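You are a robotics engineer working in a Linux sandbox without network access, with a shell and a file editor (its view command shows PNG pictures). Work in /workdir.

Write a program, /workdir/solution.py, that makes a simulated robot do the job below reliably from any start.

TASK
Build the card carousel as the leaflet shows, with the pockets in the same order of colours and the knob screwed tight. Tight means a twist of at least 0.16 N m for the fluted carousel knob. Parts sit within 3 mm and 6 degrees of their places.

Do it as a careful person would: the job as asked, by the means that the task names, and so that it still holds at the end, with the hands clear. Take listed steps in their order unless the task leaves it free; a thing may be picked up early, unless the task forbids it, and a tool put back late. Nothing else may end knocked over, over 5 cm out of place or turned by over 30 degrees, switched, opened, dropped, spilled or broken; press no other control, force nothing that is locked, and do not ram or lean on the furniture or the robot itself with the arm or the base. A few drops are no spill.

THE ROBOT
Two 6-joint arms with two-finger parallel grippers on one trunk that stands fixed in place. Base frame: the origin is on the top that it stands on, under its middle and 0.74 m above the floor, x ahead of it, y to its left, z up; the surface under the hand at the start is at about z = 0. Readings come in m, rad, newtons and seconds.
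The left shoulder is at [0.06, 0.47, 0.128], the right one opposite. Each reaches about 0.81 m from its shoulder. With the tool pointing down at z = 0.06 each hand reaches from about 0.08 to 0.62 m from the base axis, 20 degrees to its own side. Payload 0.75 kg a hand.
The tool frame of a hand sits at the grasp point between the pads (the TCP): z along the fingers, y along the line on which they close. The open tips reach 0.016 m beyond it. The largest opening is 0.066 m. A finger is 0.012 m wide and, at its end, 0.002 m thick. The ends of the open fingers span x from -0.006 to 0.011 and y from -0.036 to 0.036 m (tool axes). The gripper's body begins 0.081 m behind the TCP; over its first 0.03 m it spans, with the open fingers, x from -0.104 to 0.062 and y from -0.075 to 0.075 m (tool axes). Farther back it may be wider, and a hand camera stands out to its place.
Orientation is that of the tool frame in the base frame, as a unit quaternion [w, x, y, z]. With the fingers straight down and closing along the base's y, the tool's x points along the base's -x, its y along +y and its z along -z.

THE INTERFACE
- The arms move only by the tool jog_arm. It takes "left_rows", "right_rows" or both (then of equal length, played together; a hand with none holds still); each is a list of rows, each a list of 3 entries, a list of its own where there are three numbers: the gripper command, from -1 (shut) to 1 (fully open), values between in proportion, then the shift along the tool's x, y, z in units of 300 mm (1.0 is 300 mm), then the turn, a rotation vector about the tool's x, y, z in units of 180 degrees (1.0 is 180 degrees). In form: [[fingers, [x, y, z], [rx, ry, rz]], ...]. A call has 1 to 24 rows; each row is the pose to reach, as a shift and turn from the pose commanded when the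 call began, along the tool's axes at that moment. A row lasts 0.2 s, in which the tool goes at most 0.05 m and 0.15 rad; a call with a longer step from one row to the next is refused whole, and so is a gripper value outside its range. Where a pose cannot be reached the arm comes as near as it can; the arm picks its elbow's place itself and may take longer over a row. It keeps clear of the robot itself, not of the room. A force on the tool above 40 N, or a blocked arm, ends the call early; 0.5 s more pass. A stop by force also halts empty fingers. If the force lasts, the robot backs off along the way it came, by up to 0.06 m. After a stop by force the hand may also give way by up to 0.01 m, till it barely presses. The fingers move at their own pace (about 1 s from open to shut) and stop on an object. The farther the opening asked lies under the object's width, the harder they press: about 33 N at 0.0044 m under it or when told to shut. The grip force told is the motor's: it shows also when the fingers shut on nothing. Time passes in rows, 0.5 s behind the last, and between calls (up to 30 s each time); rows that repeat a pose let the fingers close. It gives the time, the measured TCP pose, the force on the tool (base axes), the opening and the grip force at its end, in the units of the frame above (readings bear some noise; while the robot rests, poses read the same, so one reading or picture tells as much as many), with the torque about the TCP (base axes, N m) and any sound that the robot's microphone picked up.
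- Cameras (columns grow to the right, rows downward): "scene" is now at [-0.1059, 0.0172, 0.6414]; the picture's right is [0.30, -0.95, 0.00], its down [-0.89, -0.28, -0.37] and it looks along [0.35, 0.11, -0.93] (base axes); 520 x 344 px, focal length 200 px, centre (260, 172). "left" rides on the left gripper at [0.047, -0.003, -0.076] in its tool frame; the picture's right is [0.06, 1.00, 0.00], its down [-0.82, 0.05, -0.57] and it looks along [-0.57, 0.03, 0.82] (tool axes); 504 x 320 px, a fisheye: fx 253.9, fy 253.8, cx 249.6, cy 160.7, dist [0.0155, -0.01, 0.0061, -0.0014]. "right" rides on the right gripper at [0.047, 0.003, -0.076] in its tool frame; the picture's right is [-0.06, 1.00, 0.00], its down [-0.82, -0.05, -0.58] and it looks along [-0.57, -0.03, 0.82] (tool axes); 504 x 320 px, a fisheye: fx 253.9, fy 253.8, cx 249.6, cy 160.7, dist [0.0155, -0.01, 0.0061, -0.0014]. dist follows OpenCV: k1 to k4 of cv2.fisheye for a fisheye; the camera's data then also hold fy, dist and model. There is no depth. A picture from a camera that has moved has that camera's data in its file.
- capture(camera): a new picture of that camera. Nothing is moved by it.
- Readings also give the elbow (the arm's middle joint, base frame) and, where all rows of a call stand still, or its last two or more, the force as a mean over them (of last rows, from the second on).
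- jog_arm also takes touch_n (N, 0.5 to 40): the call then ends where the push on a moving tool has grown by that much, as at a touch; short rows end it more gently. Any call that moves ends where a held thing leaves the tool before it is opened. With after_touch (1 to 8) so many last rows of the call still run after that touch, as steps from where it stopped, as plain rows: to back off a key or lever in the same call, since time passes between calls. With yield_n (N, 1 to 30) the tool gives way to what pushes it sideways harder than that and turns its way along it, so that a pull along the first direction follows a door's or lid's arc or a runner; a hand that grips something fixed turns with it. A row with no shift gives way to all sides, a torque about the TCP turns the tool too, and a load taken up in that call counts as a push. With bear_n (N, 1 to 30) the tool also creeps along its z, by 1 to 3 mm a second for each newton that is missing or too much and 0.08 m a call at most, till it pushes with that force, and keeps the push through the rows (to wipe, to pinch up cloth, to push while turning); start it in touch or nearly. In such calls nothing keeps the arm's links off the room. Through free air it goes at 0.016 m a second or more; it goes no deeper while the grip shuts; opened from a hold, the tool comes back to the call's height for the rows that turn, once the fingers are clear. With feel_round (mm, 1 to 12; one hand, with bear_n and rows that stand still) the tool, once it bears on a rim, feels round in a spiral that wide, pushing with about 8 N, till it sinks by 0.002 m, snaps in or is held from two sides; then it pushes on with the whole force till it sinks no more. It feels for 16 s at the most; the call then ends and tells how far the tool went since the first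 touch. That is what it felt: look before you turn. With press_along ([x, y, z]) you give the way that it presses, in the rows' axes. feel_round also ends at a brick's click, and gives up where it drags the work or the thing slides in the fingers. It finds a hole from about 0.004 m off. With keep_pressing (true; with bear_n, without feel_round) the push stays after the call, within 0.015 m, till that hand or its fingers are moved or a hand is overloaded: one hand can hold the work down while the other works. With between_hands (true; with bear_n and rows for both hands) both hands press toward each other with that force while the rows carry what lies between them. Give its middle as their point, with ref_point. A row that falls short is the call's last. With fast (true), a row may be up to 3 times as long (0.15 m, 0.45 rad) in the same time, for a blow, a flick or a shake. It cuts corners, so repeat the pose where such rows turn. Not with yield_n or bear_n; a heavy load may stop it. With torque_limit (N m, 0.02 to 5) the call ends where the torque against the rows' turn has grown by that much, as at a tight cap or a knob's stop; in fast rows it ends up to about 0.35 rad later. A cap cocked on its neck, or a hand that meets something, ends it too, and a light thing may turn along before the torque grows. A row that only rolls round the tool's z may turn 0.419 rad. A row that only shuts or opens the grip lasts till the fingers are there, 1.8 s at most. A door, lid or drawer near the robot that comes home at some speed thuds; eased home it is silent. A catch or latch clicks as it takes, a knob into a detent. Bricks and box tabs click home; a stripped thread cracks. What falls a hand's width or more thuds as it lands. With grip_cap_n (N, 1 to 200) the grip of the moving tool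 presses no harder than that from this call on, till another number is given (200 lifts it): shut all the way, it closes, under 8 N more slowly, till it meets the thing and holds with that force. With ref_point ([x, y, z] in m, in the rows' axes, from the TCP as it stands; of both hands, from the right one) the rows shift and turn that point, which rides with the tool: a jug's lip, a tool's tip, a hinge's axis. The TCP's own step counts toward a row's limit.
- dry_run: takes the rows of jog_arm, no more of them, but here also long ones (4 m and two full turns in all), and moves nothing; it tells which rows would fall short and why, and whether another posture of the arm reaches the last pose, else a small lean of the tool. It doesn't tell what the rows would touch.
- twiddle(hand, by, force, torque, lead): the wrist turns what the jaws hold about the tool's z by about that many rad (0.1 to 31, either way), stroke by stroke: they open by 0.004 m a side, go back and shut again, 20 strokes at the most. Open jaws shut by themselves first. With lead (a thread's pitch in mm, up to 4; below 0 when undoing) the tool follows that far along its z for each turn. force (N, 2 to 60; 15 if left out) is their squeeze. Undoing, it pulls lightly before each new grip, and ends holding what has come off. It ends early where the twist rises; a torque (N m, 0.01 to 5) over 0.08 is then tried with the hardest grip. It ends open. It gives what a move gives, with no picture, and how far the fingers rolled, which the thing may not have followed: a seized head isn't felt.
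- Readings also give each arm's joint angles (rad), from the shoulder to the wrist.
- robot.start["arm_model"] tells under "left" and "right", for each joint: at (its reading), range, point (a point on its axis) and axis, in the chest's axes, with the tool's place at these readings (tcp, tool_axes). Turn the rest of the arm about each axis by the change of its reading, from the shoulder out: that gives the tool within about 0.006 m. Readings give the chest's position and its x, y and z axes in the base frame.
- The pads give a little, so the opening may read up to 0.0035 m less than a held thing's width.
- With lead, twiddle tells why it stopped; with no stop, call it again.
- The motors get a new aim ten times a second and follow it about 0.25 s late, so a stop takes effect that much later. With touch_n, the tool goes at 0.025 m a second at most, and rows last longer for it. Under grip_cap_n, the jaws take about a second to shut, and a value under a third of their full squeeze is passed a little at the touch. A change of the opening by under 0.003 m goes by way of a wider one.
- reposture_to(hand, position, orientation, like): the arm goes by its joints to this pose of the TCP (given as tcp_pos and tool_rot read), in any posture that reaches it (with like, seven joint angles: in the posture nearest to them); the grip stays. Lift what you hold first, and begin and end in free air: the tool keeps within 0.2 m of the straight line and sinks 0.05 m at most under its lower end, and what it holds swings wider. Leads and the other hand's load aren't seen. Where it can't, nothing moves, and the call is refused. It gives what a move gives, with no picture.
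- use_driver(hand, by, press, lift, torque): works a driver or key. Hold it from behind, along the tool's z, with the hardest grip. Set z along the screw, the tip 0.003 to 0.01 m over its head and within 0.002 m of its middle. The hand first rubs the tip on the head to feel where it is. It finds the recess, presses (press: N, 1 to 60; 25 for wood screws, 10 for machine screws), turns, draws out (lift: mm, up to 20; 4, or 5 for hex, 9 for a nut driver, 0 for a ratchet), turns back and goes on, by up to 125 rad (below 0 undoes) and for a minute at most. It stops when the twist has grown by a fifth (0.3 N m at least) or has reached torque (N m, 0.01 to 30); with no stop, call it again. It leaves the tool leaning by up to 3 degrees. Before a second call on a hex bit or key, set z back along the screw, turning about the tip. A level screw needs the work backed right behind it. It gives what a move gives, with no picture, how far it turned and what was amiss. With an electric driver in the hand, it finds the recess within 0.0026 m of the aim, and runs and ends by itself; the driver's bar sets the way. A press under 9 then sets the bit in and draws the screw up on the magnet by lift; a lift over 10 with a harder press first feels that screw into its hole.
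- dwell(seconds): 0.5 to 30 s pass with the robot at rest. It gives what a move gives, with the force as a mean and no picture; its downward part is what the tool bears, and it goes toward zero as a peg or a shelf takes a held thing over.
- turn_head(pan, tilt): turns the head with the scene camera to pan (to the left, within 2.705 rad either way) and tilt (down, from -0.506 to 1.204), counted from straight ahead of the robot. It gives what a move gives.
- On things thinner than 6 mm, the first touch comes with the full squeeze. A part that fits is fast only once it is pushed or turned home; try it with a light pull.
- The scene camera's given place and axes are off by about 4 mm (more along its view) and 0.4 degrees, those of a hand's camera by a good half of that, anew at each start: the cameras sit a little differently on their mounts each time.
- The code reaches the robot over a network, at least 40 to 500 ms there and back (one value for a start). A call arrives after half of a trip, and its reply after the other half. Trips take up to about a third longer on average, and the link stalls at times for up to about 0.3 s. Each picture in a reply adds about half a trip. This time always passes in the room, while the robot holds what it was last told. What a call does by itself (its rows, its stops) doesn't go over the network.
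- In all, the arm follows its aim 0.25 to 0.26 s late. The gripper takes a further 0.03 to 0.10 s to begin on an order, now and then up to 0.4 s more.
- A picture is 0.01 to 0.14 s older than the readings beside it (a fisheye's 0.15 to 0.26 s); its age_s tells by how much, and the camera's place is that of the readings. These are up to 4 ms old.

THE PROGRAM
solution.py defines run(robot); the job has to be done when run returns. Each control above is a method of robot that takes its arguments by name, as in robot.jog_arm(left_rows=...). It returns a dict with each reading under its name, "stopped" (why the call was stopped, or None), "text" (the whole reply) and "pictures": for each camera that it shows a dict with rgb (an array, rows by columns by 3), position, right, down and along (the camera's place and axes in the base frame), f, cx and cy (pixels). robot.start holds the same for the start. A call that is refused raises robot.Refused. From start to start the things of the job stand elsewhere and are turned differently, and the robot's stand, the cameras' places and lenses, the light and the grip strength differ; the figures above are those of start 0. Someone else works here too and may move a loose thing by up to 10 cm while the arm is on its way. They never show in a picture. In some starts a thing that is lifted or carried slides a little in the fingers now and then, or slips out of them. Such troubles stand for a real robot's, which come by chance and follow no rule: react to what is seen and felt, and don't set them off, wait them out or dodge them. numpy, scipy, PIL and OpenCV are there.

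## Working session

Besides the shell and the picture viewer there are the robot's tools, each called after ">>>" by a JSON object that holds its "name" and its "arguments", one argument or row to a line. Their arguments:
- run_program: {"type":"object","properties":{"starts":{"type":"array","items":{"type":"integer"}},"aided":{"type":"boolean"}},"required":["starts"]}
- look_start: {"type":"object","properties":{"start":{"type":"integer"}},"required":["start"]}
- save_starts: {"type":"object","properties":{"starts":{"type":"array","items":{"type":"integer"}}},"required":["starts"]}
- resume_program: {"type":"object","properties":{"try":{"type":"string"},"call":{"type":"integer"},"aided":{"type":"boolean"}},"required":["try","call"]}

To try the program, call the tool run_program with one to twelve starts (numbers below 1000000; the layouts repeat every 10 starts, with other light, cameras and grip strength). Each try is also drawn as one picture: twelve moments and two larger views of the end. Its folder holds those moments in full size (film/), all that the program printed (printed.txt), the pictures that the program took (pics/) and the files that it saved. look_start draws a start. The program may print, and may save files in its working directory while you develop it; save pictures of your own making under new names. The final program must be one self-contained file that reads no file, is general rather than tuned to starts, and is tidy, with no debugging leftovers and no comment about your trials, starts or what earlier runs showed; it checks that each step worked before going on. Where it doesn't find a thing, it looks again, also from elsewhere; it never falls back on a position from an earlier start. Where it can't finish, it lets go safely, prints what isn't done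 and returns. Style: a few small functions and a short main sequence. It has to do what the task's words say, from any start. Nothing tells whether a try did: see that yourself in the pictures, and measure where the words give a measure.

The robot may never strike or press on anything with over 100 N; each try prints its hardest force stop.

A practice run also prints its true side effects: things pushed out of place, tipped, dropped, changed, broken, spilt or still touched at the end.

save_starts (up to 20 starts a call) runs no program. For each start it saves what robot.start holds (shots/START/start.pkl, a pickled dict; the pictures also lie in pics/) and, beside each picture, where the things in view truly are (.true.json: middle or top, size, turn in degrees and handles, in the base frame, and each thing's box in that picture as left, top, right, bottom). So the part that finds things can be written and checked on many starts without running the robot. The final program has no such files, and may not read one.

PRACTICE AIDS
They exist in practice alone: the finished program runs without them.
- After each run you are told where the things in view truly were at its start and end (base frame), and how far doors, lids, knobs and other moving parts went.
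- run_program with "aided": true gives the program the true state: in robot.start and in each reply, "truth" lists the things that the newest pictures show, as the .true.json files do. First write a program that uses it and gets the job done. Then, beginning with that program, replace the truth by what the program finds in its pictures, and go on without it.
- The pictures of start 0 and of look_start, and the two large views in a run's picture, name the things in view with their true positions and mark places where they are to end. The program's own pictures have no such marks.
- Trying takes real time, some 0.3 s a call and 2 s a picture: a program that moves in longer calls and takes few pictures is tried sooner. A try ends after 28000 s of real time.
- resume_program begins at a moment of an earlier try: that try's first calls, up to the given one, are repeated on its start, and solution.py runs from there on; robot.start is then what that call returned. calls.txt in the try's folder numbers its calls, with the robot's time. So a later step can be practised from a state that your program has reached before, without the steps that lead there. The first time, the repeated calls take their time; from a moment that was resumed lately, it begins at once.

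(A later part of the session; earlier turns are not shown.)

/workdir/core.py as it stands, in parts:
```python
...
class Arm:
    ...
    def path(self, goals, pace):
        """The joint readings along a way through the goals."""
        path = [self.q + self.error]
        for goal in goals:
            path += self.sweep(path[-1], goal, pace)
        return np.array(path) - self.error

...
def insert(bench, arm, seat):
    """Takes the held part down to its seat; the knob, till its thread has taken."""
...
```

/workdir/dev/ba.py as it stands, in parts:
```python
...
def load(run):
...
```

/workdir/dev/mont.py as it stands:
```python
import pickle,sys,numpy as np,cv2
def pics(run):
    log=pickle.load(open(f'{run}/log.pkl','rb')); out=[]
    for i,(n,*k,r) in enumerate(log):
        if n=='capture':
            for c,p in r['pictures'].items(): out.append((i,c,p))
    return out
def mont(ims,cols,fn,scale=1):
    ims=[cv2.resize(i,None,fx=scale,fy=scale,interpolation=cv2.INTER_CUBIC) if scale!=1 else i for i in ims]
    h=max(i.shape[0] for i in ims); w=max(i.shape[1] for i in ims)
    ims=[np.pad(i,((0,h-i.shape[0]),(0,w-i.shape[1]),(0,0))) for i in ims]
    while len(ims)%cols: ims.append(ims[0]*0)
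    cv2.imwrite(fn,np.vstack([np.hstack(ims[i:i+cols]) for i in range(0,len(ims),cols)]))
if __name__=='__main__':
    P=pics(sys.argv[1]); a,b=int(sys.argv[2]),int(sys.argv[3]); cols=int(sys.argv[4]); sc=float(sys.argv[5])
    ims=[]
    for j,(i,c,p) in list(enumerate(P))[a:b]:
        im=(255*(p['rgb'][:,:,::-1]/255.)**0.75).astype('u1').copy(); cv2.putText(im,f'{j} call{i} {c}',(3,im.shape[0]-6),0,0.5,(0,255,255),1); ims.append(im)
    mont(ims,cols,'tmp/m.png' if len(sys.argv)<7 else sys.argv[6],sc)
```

>>> {"name": "run_program", "arguments": {
  "starts": [47,55,56,50],
  "aided": true
}}

```text
start 47: the program ran to its end; ended at 565 s after 295 calls; force stops 0; side effects: carousel knob on the floor; picture: runs/030_start47/film.png
truly, at the start (base frame, m): carousel foot middle [0.193, -0.016, 0.057], turned -26.0 degrees; white thrust ring middle [0.08, -0.296, 0.004], turned -155.0 degrees; grey carousel hub middle [0.072, 0.272, 0.035], turned 53.0 degrees; red card pocket middle [0.029, -0.132, 0.025], turned -29.0 degrees; yellow card pocket middle [0.261, 0.291, 0.025], turned -34.0 degrees; blue card pocket middle [0.267, 0.174, 0.025], turned -60.0 degrees; green card pocket middle [0.262, -0.344, 0.025], turned -168.0 degrees; fluted carousel knob middle [0.188, -0.204, 0.014], turned 7.0 degrees; leaflet middle [0.446, -0.046, 0.133], turned -95.0 degrees
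truly, at the end (base frame, m): carousel foot middle [0.193, -0.016, 0.057], turned -26.0 degrees; white thrust ring middle [0.063, -0.303, 0.004], turned -161.0 degrees; grey carousel hub middle [0.058, 0.29, 0.035], turned 53.0 degrees; red card pocket middle [0.0, -0.151, 0.025], turned -28.0 degrees; yellow card pocket middle [0.264, 0.311, 0.025], turned -39.0 degrees; blue card pocket middle [0.269, 0.205, 0.025], turned -51.0 degrees; green card pocket middle [0.266, -0.379, 0.025], turned -166.0 degrees
knob 0.02 28 [(array([-115.,   11.]), 0.015, 68)]
ring 0.02 47 [(array([-8., -2.]), 0.004, 0)]
red 0.02 69 [(array([-1., -2.]), 0.025, 0)]
yellow 0.02 88 [(array([ 0., -3.]), 0.025, 0)]
green 0.02 107 [(array([1., 0.]), 0.025, 0)]
blue 0.02 128 [(array([-0., -2.]), 0.025, 0)]
hub 0.02 147 [(array([-0.,  6.]), 0.035, 0)]
knob 0.15 166 [(array([-716.,  962.]), -0.725, 68)]
ring 0.15 191 [(array([-16., -44.]), 0.004, 0)]
red 0.15 212 [(array([-34., -27.]), 0.025, 0)]
yellow 0.15 231 [(array([-2., 23.]), 0.025, 0)]
green 0.15 248 [(array([  2., -36.]), 0.025, 0)]
blue 0.15 268 [(array([ 0., 34.]), 0.025, 0)]
hub 0.15 295 [(array([-13.,  37.]), 0.035, 0)]

start 55: the program ran to its end; ended at 575 s after 229 calls; force stops 0; side effects: none; picture: runs/030_start55/film.png
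truly, at the start (base frame, m): carousel foot middle [0.21, 0.004, 0.057], turned -179.0 degrees; white thrust ring middle [0.242, -0.209, 0.004], turned 31.0 degrees; grey carousel hub middle [0.006, 0.154, 0.035], turned 143.0 degrees; red card pocket middle [0.098, -0.263, 0.025], turned -155.0 degrees; yellow card pocket middle [0.232, 0.374, 0.025], turned -24.0 degrees; blue card pocket middle [0.176, 0.174, 0.025], turned -107.0 degrees; green card pocket middle [0.155, -0.139, 0.025], turned 146.0 degrees; fluted carousel knob middle [0.036, -0.096, 0.014], turned -9.0 degrees
truly, at the end (base frame, m): carousel foot middle [0.21, 0.004, 0.057], turned -179.0 degrees; white thrust ring middle [0.251, -0.247, 0.004], turned 44.0 degrees; grey carousel hub middle [-0.027, 0.177, 0.035], turned 142.0 degrees; red card pocket middle [0.085, -0.291, 0.025], turned -155.0 degrees; yellow card pocket middle [0.251, 0.391, 0.025], turned -29.0 degrees; blue card pocket middle [0.131, 0.188, 0.017], turned -107.0 degrees; green card pocket middle [0.17, -0.117, 0.017], turned 147.0 degrees; fluted carousel knob middle [0.091, -0.016, 0.014], turned -58.0 degrees; leaflet middle [0.429, -0.102, 0.133], turned -89.0 degrees
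knob 0.02 25 [(array([49., 85.]), 0.014, 180)]
ring 0.02 45 [(array([-2.,  2.]), 0.004, 0)]
red 0.02 64 [(array([-7.,  2.]), 0.025, 0)]
yellow 0.02 81 [(array([ -5., -12.]), 0.025, 0)]
green 0.02 102 [(array([13., 25.]), 0.017, 90)]
blue 0.02 122 [(array([-49.,  18.]), 0.017, 90)]
hub 0.02 141 [(array([-3.,  3.]), 0.035, 0)]
ring 0.15 161 [(array([  5., -41.]), 0.004, 0)]
red 0.15 181 [(array([-19., -34.]), 0.025, 0)]
yellow 0.15 200 [(array([ 3., 39.]), 0.025, 0)]
green skip
blue skip
hub 0.15 229 [(array([-39.,  24.]), 0.035, 0)]

start 56: the program ran to its end; ended at 540 s after 240 calls; force stops 0; side effects: none; picture: runs/030_start56/film.png
truly, at the start (base frame, m): carousel foot middle [0.129, 0.009, 0.057], turned -87.0 degrees; white thrust ring middle [-0.011, -0.168, 0.004], turned -157.0 degrees; grey carousel hub middle [0.032, 0.243, 0.035], turned 37.0 degrees; red card pocket middle [0.138, -0.152, 0.025], turned -77.0 degrees; yellow card pocket middle [0.315, 0.365, 0.025], turned 93.0 degrees; blue card pocket middle [0.203, 0.296, 0.025], turned 91.0 degrees; green card pocket middle [0.212, -0.28, 0.025], turned 149.0 degrees; fluted carousel knob middle [0.028, -0.26, 0.014], turned 39.0 degrees; leaflet middle [0.407, 0.011, 0.133], turned -83.0 degrees
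truly, at the end (base frame, m): carousel foot middle [0.129, 0.009, 0.057], turned -87.0 degrees; white thrust ring middle [-0.034, -0.202, 0.004], turned -132.0 degrees; grey carousel hub middle [0.017, 0.277, 0.035], turned 37.0 degrees; red card pocket middle [0.082, -0.231, 0.025], turned -82.0 degrees; yellow card pocket middle [0.361, 0.368, 0.017], turned 92.0 degrees; blue card pocket middle [0.213, 0.335, 0.025], turned 92.0 degrees; green card pocket middle [0.186, -0.321, 0.017], turned 148.0 degrees; fluted carousel knob middle [0.094, -0.358, 0.014], turned 94.0 degrees
knob 0.02 23 [(array([59.,  0.]), 0.014, 180)]
ring 0.02 42 [(array([4., 0.]), 0.004, 0)]
red 0.02 61 [(array([ -8., -11.]), 0.025, 0)]
yellow 0.02 80 [(array([45.,  9.]), 0.017, 90)]
green 0.02 101 [(array([-24., -36.]), 0.017, 90)]
blue 0.02 120 [(array([2., 6.]), 0.025, 0)]
hub 0.02 139 [(array([1., 2.]), 0.035, 0)]
knob 0.15 158 [(array([  13., -107.]), 0.014, 180)]
ring 0.15 177 [(array([-25., -31.]), 0.004, 0)]
red skip
yellow skip
green skip
blue 0.15 221 [(array([10., 44.]), 0.025, 0)]
hub 0.15 240 [(array([-14.,  38.]), 0.035, 0)]

start 50: the program ran to its end; ended at 535 s after 272 calls; force stops 0; side effects: none; picture: runs/030_start50/film.png
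truly, at the start (base frame, m): carousel foot middle [0.239, -0.035, 0.057], turned -19.0 degrees; white thrust ring middle [0.168, -0.173, 0.004], turned 40.0 degrees; grey carousel hub middle [0.053, 0.266, 0.035], turned 79.0 degrees; red card pocket middle [0.066, -0.099, 0.025], turned 84.0 degrees; yellow card pocket middle [0.196, 0.356, 0.025], turned -125.0 degrees; blue card pocket middle [0.204, 0.102, 0.025], turned 163.0 degrees; green card pocket middle [0.17, -0.274, 0.025], turned 120.0 degrees; fluted carousel knob middle [0.048, -0.229, 0.014], turned 28.0 degrees; leaflet middle [0.46, 0.045, 0.133], turned -87.0 degrees
truly, at the end (base frame, m): carousel foot middle [0.239, -0.035, 0.057], turned -19.0 degrees; white thrust ring middle [0.162, -0.208, 0.015], turned 83.0 degrees; grey carousel hub middle [0.027, 0.283, 0.035], turned 80.0 degrees; red card pocket middle [0.045, -0.097, 0.025], turned 106.0 degrees; yellow card pocket middle [0.205, 0.384, 0.025], turned -125.0 degrees; blue card pocket middle [0.198, 0.143, 0.025], turned 159.0 degrees; green card pocket middle [0.151, -0.315, 0.025], turned 113.0 degrees; fluted carousel knob middle [0.021, -0.254, 0.014], turned 28.0 degrees
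knob 0.02 26 [(array([-5., -0.]), 0.014, 0)]
ring 0.02 45 [(array([-1., -1.]), 0.004, 0)]
red 0.02 64 [(array([5., 4.]), 0.025, 0)]
green 0.02 86 [(array([ 3., -3.]), 0.025, 0)]
blue 0.02 105 [(array([-4.,  0.]), 0.025, 0)]
hub 0.02 125 [(array([-10.,  -1.]), 0.035, 0)]
knob 0.15 146 [(array([-21., -28.]), 0.014, 0)]
ring 0.15 165 [(array([ -4., -37.]), 0.015, 90)]
red skip
yellow 0.15 204 [(array([-6., 43.]), 0.025, 0)]
green 0.15 231 [(array([-12., -44.]), 0.025, 0)]
blue 0.15 251 [(array([-13.,  44.]), 0.025, 0)]
hub 0.15 272 [(array([-25.,  31.]), 0.035, 0)]
```

```bash
cd /workdir
python - <<'E'
import pickle,cv2,numpy as np,sys
sys.path.insert(0,'dev')
from mont import mont
ims=[]
for run,c in (('030_start55',229),('030_start56',240),('030_start47',28),('030_start50',165)):
    L=pickle.load(open(f'runs/{run}/log.pkl','rb')); p=L[c][2]['pictures']['scene']
    im=(255*(p['rgb'][:,:,::-1]/255.)**.8).astype('u1')[70:230,120:400]
    ims.append(cv2.resize(im,None,fx=2.6,fy=2.6,interpolation=cv2.INTER_CUBIC))
mont(ims,2,'tmp/m.png')
E
```

```text
(no output)
```

View /workdir/tmp/m.png

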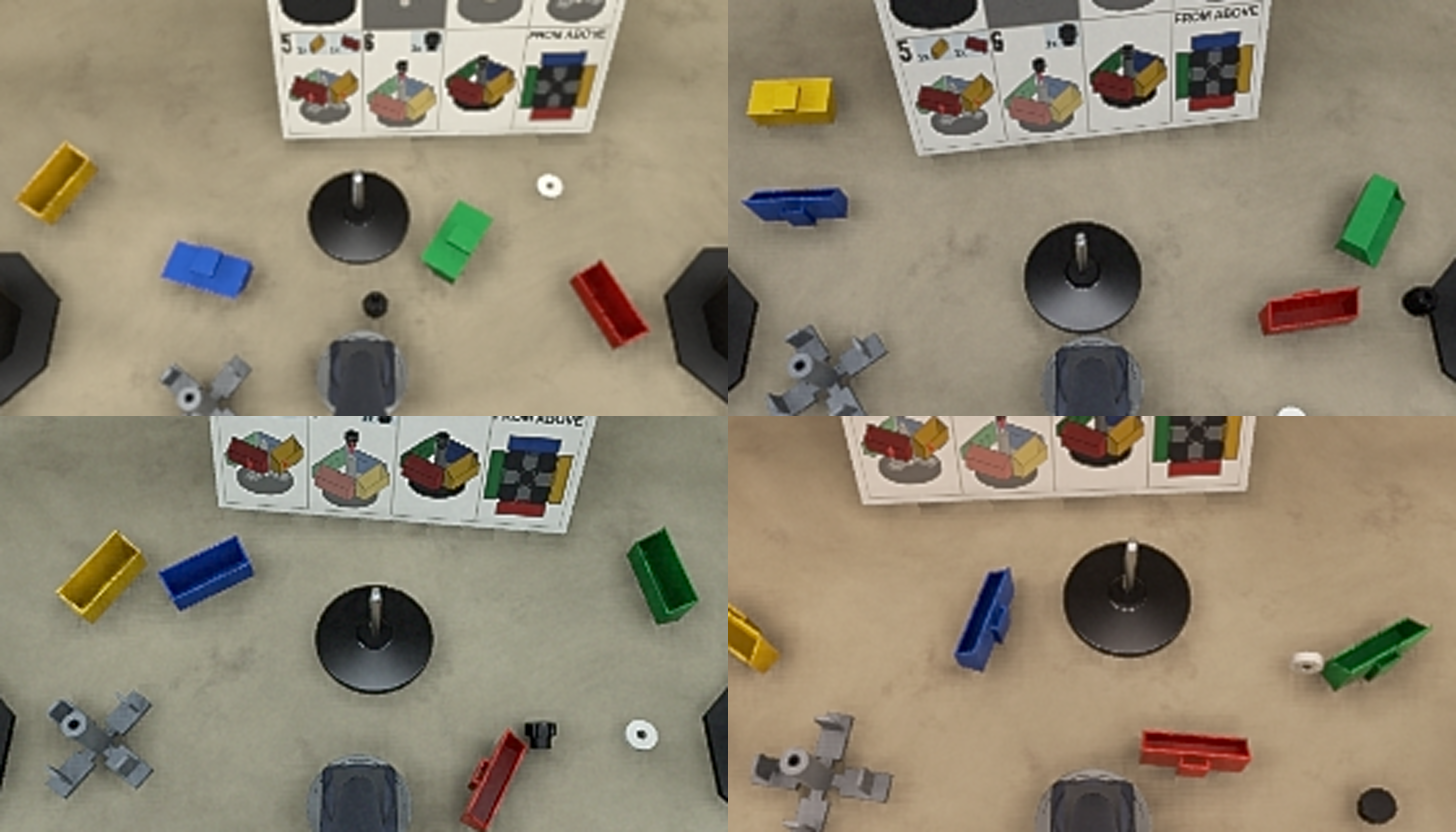

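```bash
cd /workdir; ls; cat build.sh final.sh; wc -l src/*.py
```

```text
__pycache__
build.sh
core.py
dev
final.sh
pics
runs
shots
solution.py
src
start0
tmp
cd /workdir; cat src/[a-z]_*.py > core.py
cd /workdir; sh build.sh
python - <<'P'
import re
out=[l for l in open('core.py').read().split('\n') if not re.match(r'\s*note(\(| = )',l) and not l.rstrip().endswith('# dev')]
t='\n'.join(out).replace("'TROUBLE', len(bench.robot.log), trouble","f'Trouble: {trouble}.'")
t=re.sub(r'\n{4,}','\n\n\n',t)
open('solution.py','w').write(t)
compile(t,'solution.py','exec')
print(len(t.split('\n')),'lines; note' ,t.count('note('),'log',t.count('.log'))
P
  208 src/a_geometry.py
  230 src/b_vision.py
  204 src/c_arm.py
  102 src/d_bench.py
  387 src/e_job.py
 1131 total
```

```bash
cd /workdir; cat src/a_geometry.py src/b_vision.py
```

```text
"""Builds the card carousel: foot, thrust ring, hub, four pockets, knob.

Every part has an edge model. The scene camera finds the parts roughly; the hand cameras then
fit the models to both the held part and its seat, and the arm is steered by the difference.
"""
import copy
from collections import namedtuple

import cv2
import numpy as np
from numpy.linalg import inv, norm
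from scipy.spatial import cKDTree
from scipy.spatial.transform import Rotation

MM = 0.001
DEG = np.pi / 180


class Trouble(Exception):
    """A step did not work out."""


# ---------------------------------------------------------------- poses and shapes

def unit(v):
    return v / norm(v, axis=-1, keepdims=True)


def pose(at=(0, 0, 0), turn=(0, 0, 0)):
    """4 x 4 pose from a position and a rotation (vector or matrix)."""
    out = np.eye(4)
    out[:3, :3] = turn if np.ndim(turn) == 2 else Rotation.from_rotvec(turn).as_matrix()
    out[:3, 3] = at
    return out


def flat(x, y, z=0.0, yaw=0.0):
    return pose((x, y, z), (0, 0, yaw))


def raised(T, height):
    return flat(0, 0, height) @ T


def carry(T, points):
    return points @ T[:3, :3].T + T[:3, 3]


def rotvec(T):
    return Rotation.from_matrix(T[:3, :3]).as_rotvec()


def twist(T):
    return np.r_[T[:3, 3], rotvec(T)]


def yaw_of(T):
    return np.arctan2(T[1, 0], T[0, 0])


def upright(T):
    return flat(*T[:2, 3], 0, yaw_of(T))


def on_table(T):
    return np.allclose(T, upright(T))


def wrap(angle, period=2 * np.pi):
    return (angle + period / 2) % period - period / 2


def rect(x0, x1, y0, y1, z):
    return np.array([(x0, y0, z), (x1, y0, z), (x1, y1, z), (x0, y1, z)], float)


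def circle(r, z, n=40):
    a = np.arange(n) * 2 * np.pi / n
    return np.c_[r * np.cos(a), r * np.sin(a), np.full(n, z)]


def box(x0, x1, y0, y1, z0, z1):
    return np.array([rect(x0, x1, y0, y1, z0), rect(x0, x1, y0, y1, z1)])


def cone(r0, z0, r1, z1, n=40):
    return np.array([circle(r0, z0, n), circle(r1, z1, n)])


def slab(x0, x1, outline):
    return np.array([[(x, y, z) for y, z in outline] for x in (x0, x1)], float)


class Shape:
    """Convex solids (two parallel outlines each, in mm), with points along their edges.

    It looks the same after a turn of so many degrees (symmetry; 0 if it is round).
    """

    def __init__(self, solids, holes=(), spacing=2.0, symmetry=360):
        self.solids, self.symmetry, self.faces, edges = solids, symmetry * DEG, [], []
        for a, b in (solid * MM for solid in solids):
            a2, b2, n = np.roll(a, -1, 0), np.roll(b, -1, 0), len(a)
            cap = np.cross(a[1] - a[0], a[2] - a[0])
            normals, on = unit(np.vstack([np.cross(a2 - a, b - a), cap, cap])), np.vstack([a, a[0], b[0]])
            normals *= np.sign(((on - (a + b).mean(0) / 2) * normals).sum(1))[:, None]
            self.faces.append((normals, (normals * on).sum(1)))
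            for i in range(n):
                edges += [(a[i], a2[i], normals[i], normals[n]), (b[i], b2[i], normals[i], normals[n + 1]),
                          (a[i], b[i], normals[i], normals[i - 1])]
        rims = [(p, q, (0, 0, 1), (0, 0, 0)) for h in holes for p, q in zip(h * MM, np.roll(h * MM, -1, 0))]
        start, end, left, right = np.array(edges + rims).transpose(1, 0, 2)
        length = norm(end - start, axis=1)
        count = np.maximum(1, np.round(length / (spacing * MM))).astype(int)
        e = np.repeat(np.arange(len(count)), count)
        part = np.concatenate([(np.arange(k) + 0.5) / k for k in count])
        points, along = start[e] + (end - start)[e] * part[:, None], unit(end - start)[e]
        sharp = (left * right).sum(1)[e] < 0.9
        # Probe round each edge point, to drop the seams where two solids join flush.
        a = (np.arange(16)[:, None, None] + 0.5) * np.pi / 8
        probes = points + 0.3 * MM * (np.cos(a) * left[e] + np.sin(a) * np.cross(along, left[e]))
        buried = (self.distance(probes) < 1e-7).sum(0)
        first = np.isin(np.arange(len(e)), np.unique(np.round(points * 2000), axis=0, return_index=True)[1])
        keep = (e >= len(edges)) | np.where(sharp, first & (buried != 8) & (buried < 15), buried <= 8)
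        self.points, self.along, self.sharp = points[keep], along[keep], sharp[keep]
        self.left, self.right, self.step = left[e][keep], right[e][keep], (length / count)[e][keep]

    def between(self, low, high):
        """The same solids, with only the edges between two heights (mm)."""
        part, keep = copy.copy(self), (self.points[:, 2] > low * MM) & (self.points[:, 2] < high * MM)
        for field in ('points', 'along', 'sharp', 'left', 'right', 'step'):
            setattr(part, field, getattr(self, field)[keep])
        return part

    def distance(self, points):
        return np.min([(points @ normals.T - d).max(-1) for normals, d in self.faces], axis=0)

    def hides(self, eye, points, margin=-0.1 * MM):
        """Which points cannot be seen from the eye for this shape, grown by the margin."""
        rays, hidden = points - eye, np.zeros(len(points), bool)
        for normals, d in self.faces:
            slope = rays @ normals.T + 1e-12
            t = (d + margin - normals @ eye) / slope
            hidden |= np.where(slope < 0, t, 0).max(1).clip(0) < np.where(slope > 0, t, 1).min(1).clip(max=0.998)
        return hidden

    def seen_from(self, eye):
        left, right = (((eye - self.points) * n).sum(1) > 0 for n in (self.left, self.right))
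        i = np.flatnonzero(np.where(self.sharp, left | right, left != right))
        return i[~self.hides(eye, self.points[i])]


# ---------------------------------------------------------------- the kit and the robot's body

def hub_solids():
    arm = [box(10, 20.4, -5.7, 5.7, 0, 7.4), box(20.4, 64, -12.5, 12.5, 0, 7.4),
           slab(46.1, 49.7, [(-9.7, 7.4), (9.7, 7.4), (9.7, 35), (7, 39.2), (-7, 39.2), (-9.7, 35)])]
    return [cone(11.8, 0, 11.8, 70)] + [carry(flat(0, 0, 0, k * 90 * DEG), s) for k in range(4) for s in arm]


def pocket_solids():
    end = [(-6.6, 0), (17.1, 0), (17.1, 27.7), (-6.6, 44.6)]
    return [box(-48, 48, -8.7, -6.6, 0, 50), box(-45.9, 45.9, 15, 17.1, 0, 27.7), box(-45.9, 45.9, -6.6, 15, 0, 2),
            slab(-48, -45.9, end), slab(45.9, 48, end), box(-13.3, 13.3, -16.8, -14.2, 0, 33.5),
            box(-13.3, -10.8, -14.2, -8.7, 0, 33.5), box(10.8, 13.3, -14.2, -8.7, 0, 33.5)]


def foot_solids():
    return [cone(66, 0, 66, 9.2, 90), cone(66, 9.2, 18.9, 16, 90), cone(18.9, 16, 16.1, 21.8),
            cone(5, 21.8, 5, 102, 24), cone(4, 101, 4, 113, 24), cone(4, 113, 3, 114, 24)]


RING_SEAT, HUB_SEAT, POCKET_SEAT, KNOB_SEAT, POST_TOP, TONGUE_TOP = MM * np.array([22.2, 31, 38.5, 102, 114, 70.2])
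POCKET_RADIUS, FOOT_RADIUS, CAROUSEL_RADIUS, THREAD_LENGTH = MM * np.array([59.35, 66, 91, 7.5])

FOOT = Shape(foot_solids(), symmetry=0)
RIM, POST = FOOT.between(-1, 9.3), FOOT.between(101.9, 115)  # the foot is shiny: only these edges show reliably
POST.sharp = POST.points[:, 2] > 113.9 * MM
RING = Shape([cone(16, 0, 16, 8.2)], holes=[circle(5.4, 8.2)], symmetry=0)
HUB = Shape(hub_solids(), holes=[circle(5.3, 70)], symmetry=90)
POCKET = Shape(pocket_solids())
KNOB = Shape([cone(10.7, 0, 10.7, 13), cone(15.4, 13, 15.4, 27)], symmetry=0)
STAND = Shape(foot_solids() + [solid + (0, 0, HUB_SEAT / MM) for solid in hub_solids()], symmetry=90)
LEAFLET = Shape([slab(-210, 210, [(-96, 0), (-95, 0), (38, 265), (37, 265)])], spacing=8)
MAST = Shape([cone(47, 0, 47, 48, 16), box(-34, 30, -33, 33, 48, 115),
              np.array([circle(21, 115, 8) - (5, 0, 0), circle(21, 560, 8) - (180, 0, 0)])], spacing=20)
ARM_BASE = Shape([cone(108, 0, 108, 18, 8), cone(72, 18, 72, 85, 12), cone(60, 85, 60, 160, 12),
                  box(-205, 0, -50, 50, 0, 55)], spacing=20)
FINGER = Shape([np.array([rect(-1.5, 8.8, 0, 0.1, 16.4), rect(-27, 24.4, 6.3, 32, -60)]), box(0, 30, 3, 34, -64, -41)],
               spacing=4)
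PALM = Shape([box(-30, 35, -75, 75, -130, -81), box(-104, 62, -30, 30, -150, -78)], spacing=10)

FINGER_OUTLINE = MM * np.array([[(17.2, 17.4, -25), (8.8, -0.14, 16.44)], [(8.8, 0, 16.44), (-1.5, 0, 16.44)],
                                [(-1.5, 0, 16.44), (-15.2, 3.43, -25)]])
CAMERA_MOUNT = {'left': pose((0.047, -0.0028, -0.076), (-0.4900, -0.4612, 1.4595)),
                'right': pose((0.047, 0.0028, -0.076), (-0.4688, -0.4977, 1.5743))}
COLOURS = ('red', 'yellow', 'green', 'blue')
SHAPES = {'leaflet': LEAFLET, 'foot': FOOT, 'ring': RING, 'hub': HUB, 'knob': KNOB, **dict.fromkeys(COLOURS, POCKET)}


def fingers_at(tool, gap):
    return [(FINGER, tool @ np.diag([1, side, 1, 1]) @ flat(0, gap / 2)) for side in (1, -1)]


def clearance(movers, obstacles):
    """The least distance between two lists of (shape, pose)."""
    points = np.vstack([carry(T, shape.points) for shape, T in movers])
    return min(shape.distance(carry(inv(T), points)).min() for shape, T in obstacles)


# ---------------------------------------------------------------- fitting shapes to pictures

class View:
    """A picture, the camera's pose, and the shapes (shape, pose) that may stand in the way."""

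    def __init__(self, picture, camera=None):
        self.lens, self.screens = picture, []
        self.told = pose(picture['position'], Rotation.from_matrix(
            np.c_[picture['right'], picture['down'], picture['along']]).as_matrix())
        self.camera = self.told if camera is None else camera
        self.image = cv2.GaussianBlur(picture['rgb'].astype(np.float32), (0, 0), 0.5)
        smooth = cv2.GaussianBlur(self.image, (0, 0), 1.0)
        self.slopes = [cv2.Sobel(smooth, -1, *d) / 8 for d in ((1, 0), (0, 1))]
        self.size = np.array(self.image.shape[1::-1])

    def project(self, points):
        lens, p = self.lens, carry(inv(self.camera), points)
        if 'dist' in lens:
            r = norm(p[..., :2], axis=-1) + 1e-12
            angle = np.arctan2(r, p[..., 2])
            scale = angle * np.polyval(np.r_[lens['dist'][::-1], 1], angle ** 2) / r
        else:
            scale = 1 / p[..., 2].clip(1e-3)
        return p[..., :2] * scale[..., None] * (lens['f'], lens.get('fy', lens['f'])) + (lens['cx'], lens['cy'])

    def sample(self, pixels, image=None):
        pixels = pixels.astype(np.float32)
        return cv2.remap(self.image if image is None else image, pixels[..., 0], pixels[..., 1],
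                         cv2.INTER_CUBIC, borderMode=cv2.BORDER_REPLICATE)

    def shows(self, points, margin=0.8 * MM):
        pixels = self.project(points)
        ok = ((pixels > 3) & (pixels < self.size - 4)).all(1) & (norm(pixels - self.size / 2, axis=1) < 270)
        for shape, T in self.screens:
            ok[ok] = ~shape.hides(carry(inv(T), self.camera[:3, 3]), carry(inv(T), points[ok]), margin)
        return ok

    def outline(self, shape, T):
        """The visible edge points of a shape: places, pixels, normals in the picture, weights."""
        i = shape.seen_from(carry(inv(T), self.camera[:3, 3]))
        i = i[self.shows(carry(T, shape.points[i]))]
        return self.edge_marks(carry(T, shape.points[i]), shape.along[i] @ T[:3, :3].T * shape.step[i, None])

    def edge_marks(self, points, steps):
        pixels = self.project(points)
        along = (self.project(points + steps / 10) - pixels) * 10
        return points, pixels, unit(along)[:, ::-1] * (1, -1), (norm(along, axis=1) / 3).clip(max=1)

    def edge_offsets(self, pixels, normals, spread):
        """How far along each normal the likeliest edge lies (px), and how strong it is."""
        s = np.arange(-int(2.5 * spread) - 2, int(2.5 * spread) + 2.1, 0.5)
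        line = pixels[:, None] + s[:, None] * normals[:, None]
        profile = np.mean([self.sample(line + k * normals[:, None, ::-1] * (1, -1)) for k in (-1, 0, 1)], axis=0)
        slope = norm(profile[:, 2:] - profile[:, :-2], axis=-1)
        before, here, after, s = slope[:, :-2], slope[:, 1:-1], slope[:, 2:], s[2:-2]
        merit = ((here > before) & (here >= after)) * np.sqrt(here) * np.exp(-0.5 * (s / spread) ** 2)
        best = np.arange(len(pixels)), merit.argmax(1)
        fine = 0.25 * (before - after)[best] / (before - 2 * here + after)[best].clip(max=-1e-6)
        return s[best[1]] + fine.clip(-0.5, 0.5), here[best] * (merit[best] > 0)


def refine(view, marks, T, doubt, spreads=(3, 2, 2, 1.5, 1.2, 1.2, 1.2), prior=None):
    """Moves pose T till the edge marks(T) lie on the picture's edges.

    The doubt is the covariance (3 shifts, 3 turns, in its own axes) of the prior, which is T if none is given.
    Returns the pose, the share of the edges that were found in their places, and the doubt that is left.
    """
    prior, stiffness = T if prior is None else prior, inv(doubt)
    for spread in spreads:
        points, pixels, normals, weight = marks(T)
        if weight.sum() < 5:
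            return T, 0.0, doubt
        offset, strength = view.edge_offsets(pixels, normals, spread)
        share = np.average((abs(offset) < 0.9) * (strength / 10).clip(max=1) ** 2, weights=weight)
        weight = weight * (strength / 20).clip(max=1) ** 2 / (1 + (2 * offset / spread) ** 2) ** 2
        shift = np.stack([((view.project(points + 1e-6 * axis) - pixels) * normals).sum(1) * 1e6
                          for axis in T[:3, :3].T], axis=1)
        J = np.c_[shift, np.cross(carry(inv(T), points), shift)]
        left = inv(J.T * weight @ J + stiffness)
        step = left @ (J.T @ (weight * offset) + stiffness @ twist(inv(T) @ prior))
        T = T @ pose(step[:3], step[3:])
    return T, share, left


def guesses(view, shape, poses, reach, count):
    """Slides each pose's outline over the picture by up to reach px; returns the best poses."""
    stride = 1 if reach < 12 else 2
    shifts = np.mgrid[-reach:reach + 1:stride, -reach:reach + 1:stride].reshape(2, -1).T
    found = []
    for T in poses:
        points, pixels, normals, weight = view.outline(shape, T)
        if weight.sum() < 6:
            continue
        i = np.arange(0, len(points), len(points) // 250 + 1)
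        u, v = (pixels[i].round().astype(int) + shifts[:, None]).clip(0, view.size - 1).transpose(2, 0, 1)
        slope = norm(view.slopes[0][v, u] * normals[i, :1] + view.slopes[1][v, u] * normals[i, 1:], axis=-1)
        score = np.sqrt(slope.clip(max=25)) @ weight[i] / weight[i].sum()
        middle = points.mean(0)
        per_metre = (view.project(middle + MM * np.eye(3)[:2]) - view.project(middle)).T / MM
        for _ in range(count):
            k = score.argmax()
            found.append((score[k], flat(*np.linalg.solve(per_metre, shifts[k])) @ T))
            score[norm(shifts - shifts[k], axis=1) < 4] = 0
    return [T for _, T in sorted(found, key=lambda f: -f[0])[:count]]


def slack(level, height, tilt, yaw):
    """The doubt in a pose, from its scatter in mm and degrees."""
    return np.diag(np.square([level * MM, level * MM, height * MM, tilt * DEG, tilt * DEG, yaw * DEG]))


def spun(shape, T, span, step):
    """A pose turned about its axis by up to span degrees either way."""
    span = min(span, round(shape.symmetry / DEG / 2))
    return [T @ flat(0, 0, 0, yaw * DEG) for yaw in range(-(span // step) * step, span + 1, step)]


def fit(view, shape, starts, doubt, reach, count=3):
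    """The pose at which the shape matches the picture best, up to reach px from one of the starts."""
    tries = [refine(view, lambda T: view.outline(shape, T), S, doubt) for S in guesses(view, shape, starts, reach, count)]
    return max(tries, key=lambda f: f[1], default=(starts[0], 0.0, doubt))


def lean_to_post(view, T, doubt):
    """Leans the fitted foot till its post's top lies where the picture shows it, if it does."""
    leans = [np.cross((0, 0, 1), (inv(T) @ P)[:3, 3]) / POST_TOP for P in guesses(view, POST, [T], 11, 4)]
    tries = [refine(view, lambda P: view.outline(POST, P), T @ pose(turn=lean), doubt, (1.5, 1.2, 1.2, 1.2), T)
             for lean in leans]
    oddness = lambda P: twist(inv(T) @ P) @ inv(doubt) @ twist(inv(T) @ P)
    found, share, left = max(tries, key=lambda f: f[1] - 0.02 * oddness(f[0]), default=(T, 0.0, doubt))
    note('post', round(share, 2), np.round([f[1] for f in tries], 2) * 100, rotvec(inv(T) @ found) / DEG, round(oddness(found), 1))
    return (found, left) if share > 0.4 else (T, doubt)


def find_mount(picture, side, gap):
    """Where the hand's camera truly sits in the tool frame, from the outline of the open fingers."""
    view, part = View(picture, CAMERA_MOUNT[side]), np.linspace(0.06, 0.94, 16)[:, None, None]
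    start, end = FINGER_OUTLINE.transpose(1, 0, 2) + (0, gap / 2, 0)
    points = (start + part * (end - start)).reshape(-1, 3)
    steps = np.tile((end - start) / 16, (16, 1))
    points, steps = (carry(inv(view.camera), np.r_[a, a * (1, -1, 1)]) for a in (points, steps))
    steps -= inv(view.camera)[:3, 3]
    nominal = view.camera
    marks = lambda T: view.edge_marks(carry(T, points), steps @ T[:3, :3].T)
    T, share, _ = refine(view, marks, nominal, slack(3, 3, 0.1, 0.1), spreads=[10] * 3 + [5] * 3 + [2] * 3 + [1.2] * 3)
    return nominal @ inv(T) @ nominal, share


# ---------------------------------------------------------------- finding the parts on the table

TABLE_GRID = np.stack(np.meshgrid(np.arange(-0.16, 0.52, 0.004), np.arange(-0.52, 0.52, 0.004), indexing='ij'), -1)
LOOKS = {'foot': (0.066, 0.010), 'ring': (0.016, 0.008), 'hub': (0.05, 0.02), 'knob': (0.016, 0.02),
         **dict.fromkeys(COLOURS, (0.03, 0.025))}  # radius and height of the patch that a part shows
HUES = {'red': 0, 'yellow': 48, 'green': 135, 'blue': 225}
TABLE_COLOUR = np.array([165, 150, 122])
ON_TABLE = slack(20, 0.1, 0.01, 10)


def top_view(view, image, height):
    return view.sample(view.project(np.dstack([TABLE_GRID, np.full(TABLE_GRID.shape[:2], height)])), image)


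def likeness(view, name):
    """0 to 1 for each pixel: has it the part's colour, judged against that of the table?"""
    middle = (abs(TABLE_GRID - (0.13, 0)) < (0.16, 0.3)).all(-1)
    ratio = view.image / np.median(top_view(view, view.image, 0)[middle], axis=0)
    level = ratio.mean(-1)
    hue, saturation, value = cv2.split(cv2.cvtColor((ratio * TABLE_COLOUR).astype(np.float32), cv2.COLOR_RGB2HSV))
    cool = (ratio[..., 2] - ratio[..., 0]) / level.clip(0.2)
    if name in HUES:
        vivid = (saturation - (0.2 if name in ('green', 'blue') else 0.45)) * 6
        score = np.minimum(vivid, 3 - abs(wrap(hue - HUES[name], 360)) / 10) * (value > 15)
    elif name in ('ring', 'leaflet'):
        score = np.minimum((ratio[..., 2] - 1.15) * 5, (level - 1.05) * 8)
    else:
        score = np.minimum(np.maximum((0.7 - level) * 5, (cool - 0.08) * 7), (0.55 - saturation) * 8 + (level < 0.2) * 8)
        score = np.minimum(score, (1.1 - level) * 8)
    return score.clip(0, 1).astype(np.float32)


def find_leaflet(view):
    """The leaflet leans ahead of the robot or behind it: the bright sheet with the right outline."""
    bright = cv2.morphologyEx(likeness(view, 'leaflet'), cv2.MORPH_CLOSE, np.ones((15, 15)))
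    u, v = np.meshgrid(np.arange(-0.225, 0.23, 0.01), np.arange(-0.045, 0.7, 0.03))
    sheet = np.stack([u, 0.133 * v - 0.096, 0.265 * v], -1).reshape(-1, 3)
    inside = ((abs(u) < 0.21) & (v > 0)).ravel()
    tries = [flat(ahead * x, y, 0, (yaw - ahead * 90) * DEG) for ahead in (1, -1) for x in np.arange(0.15, 0.65, 0.015)
             for y in np.arange(-0.25, 0.25, 0.02) for yaw in range(-20, 21, 5)]

    def contrast(T):
        pixels = view.project(carry(T, sheet))
        seen = ((pixels > 0) & (pixels < view.size)).all(1)
        values = view.sample(pixels[None], bright)[0] * seen
        return values[inside].mean() - values[~inside].mean()

    return fit(view, LEAFLET, spun(LEAFLET, max(tries, key=contrast), 4, 2), ON_TABLE, 8)[0]


def colour_match(view, like, shape, T):
    """How much more of the part's colour lies inside its outline than round it."""
    eye, middle = view.camera[:3, 3], carry(T, shape.points.mean(0))
    across = np.mgrid[-1:1:41j, -1:1:41j].reshape(2, -1).T @ view.camera[:3, :2].T
    spots = middle + 1.6 * abs(shape.points).max() * across
    inside = shape.hides(carry(inv(T), eye), carry(inv(T), 2 * spots - eye))
    around = (cv2.dilate(inside.reshape(41, 41).astype(np.uint8), np.ones((5, 5))).ravel() > 0) & ~inside
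    values = view.sample(view.project(spots)[None], like)[0] * view.shows(spots)
    return values[inside].mean() - values[around].mean()


def find_part(view, name):
    """Looks for a loose part in a scene picture: patches of its colour, checked against its shape."""
    (radius, height), shape, like = LOOKS[name], SHAPES[name], likeness(view, name)
    spots = np.c_[TABLE_GRID.reshape(-1, 2), np.full(TABLE_GRID.size // 2, height)]
    patch = top_view(view, like, height)
    tinted = np.flatnonzero(patch > 0.05)
    patch.flat[tinted] *= view.shows(spots[tinted], 8 * MM)
    blur = lambda r: cv2.GaussianBlur(patch, (0, 0), r / 0.004)
    response = blur(0.6 * radius) - blur(1.3 * radius)
    peaks = np.flatnonzero((response == cv2.dilate(response, np.ones((9, 9)))) & (response > 0.06))
    best, merit = None, 0.3
    for k in sorted(peaks, key=lambda k: -response.flat[k])[:6]:
        T, share, _ = fit(view, shape, spun(shape, flat(*spots[k, :2]), 180, 10), ON_TABLE, 7, 5)
        score = share * colour_match(view, like, shape, T)
        if score > merit:
            best, merit = T, score
        if merit > 0.6:
            break
    return best
```

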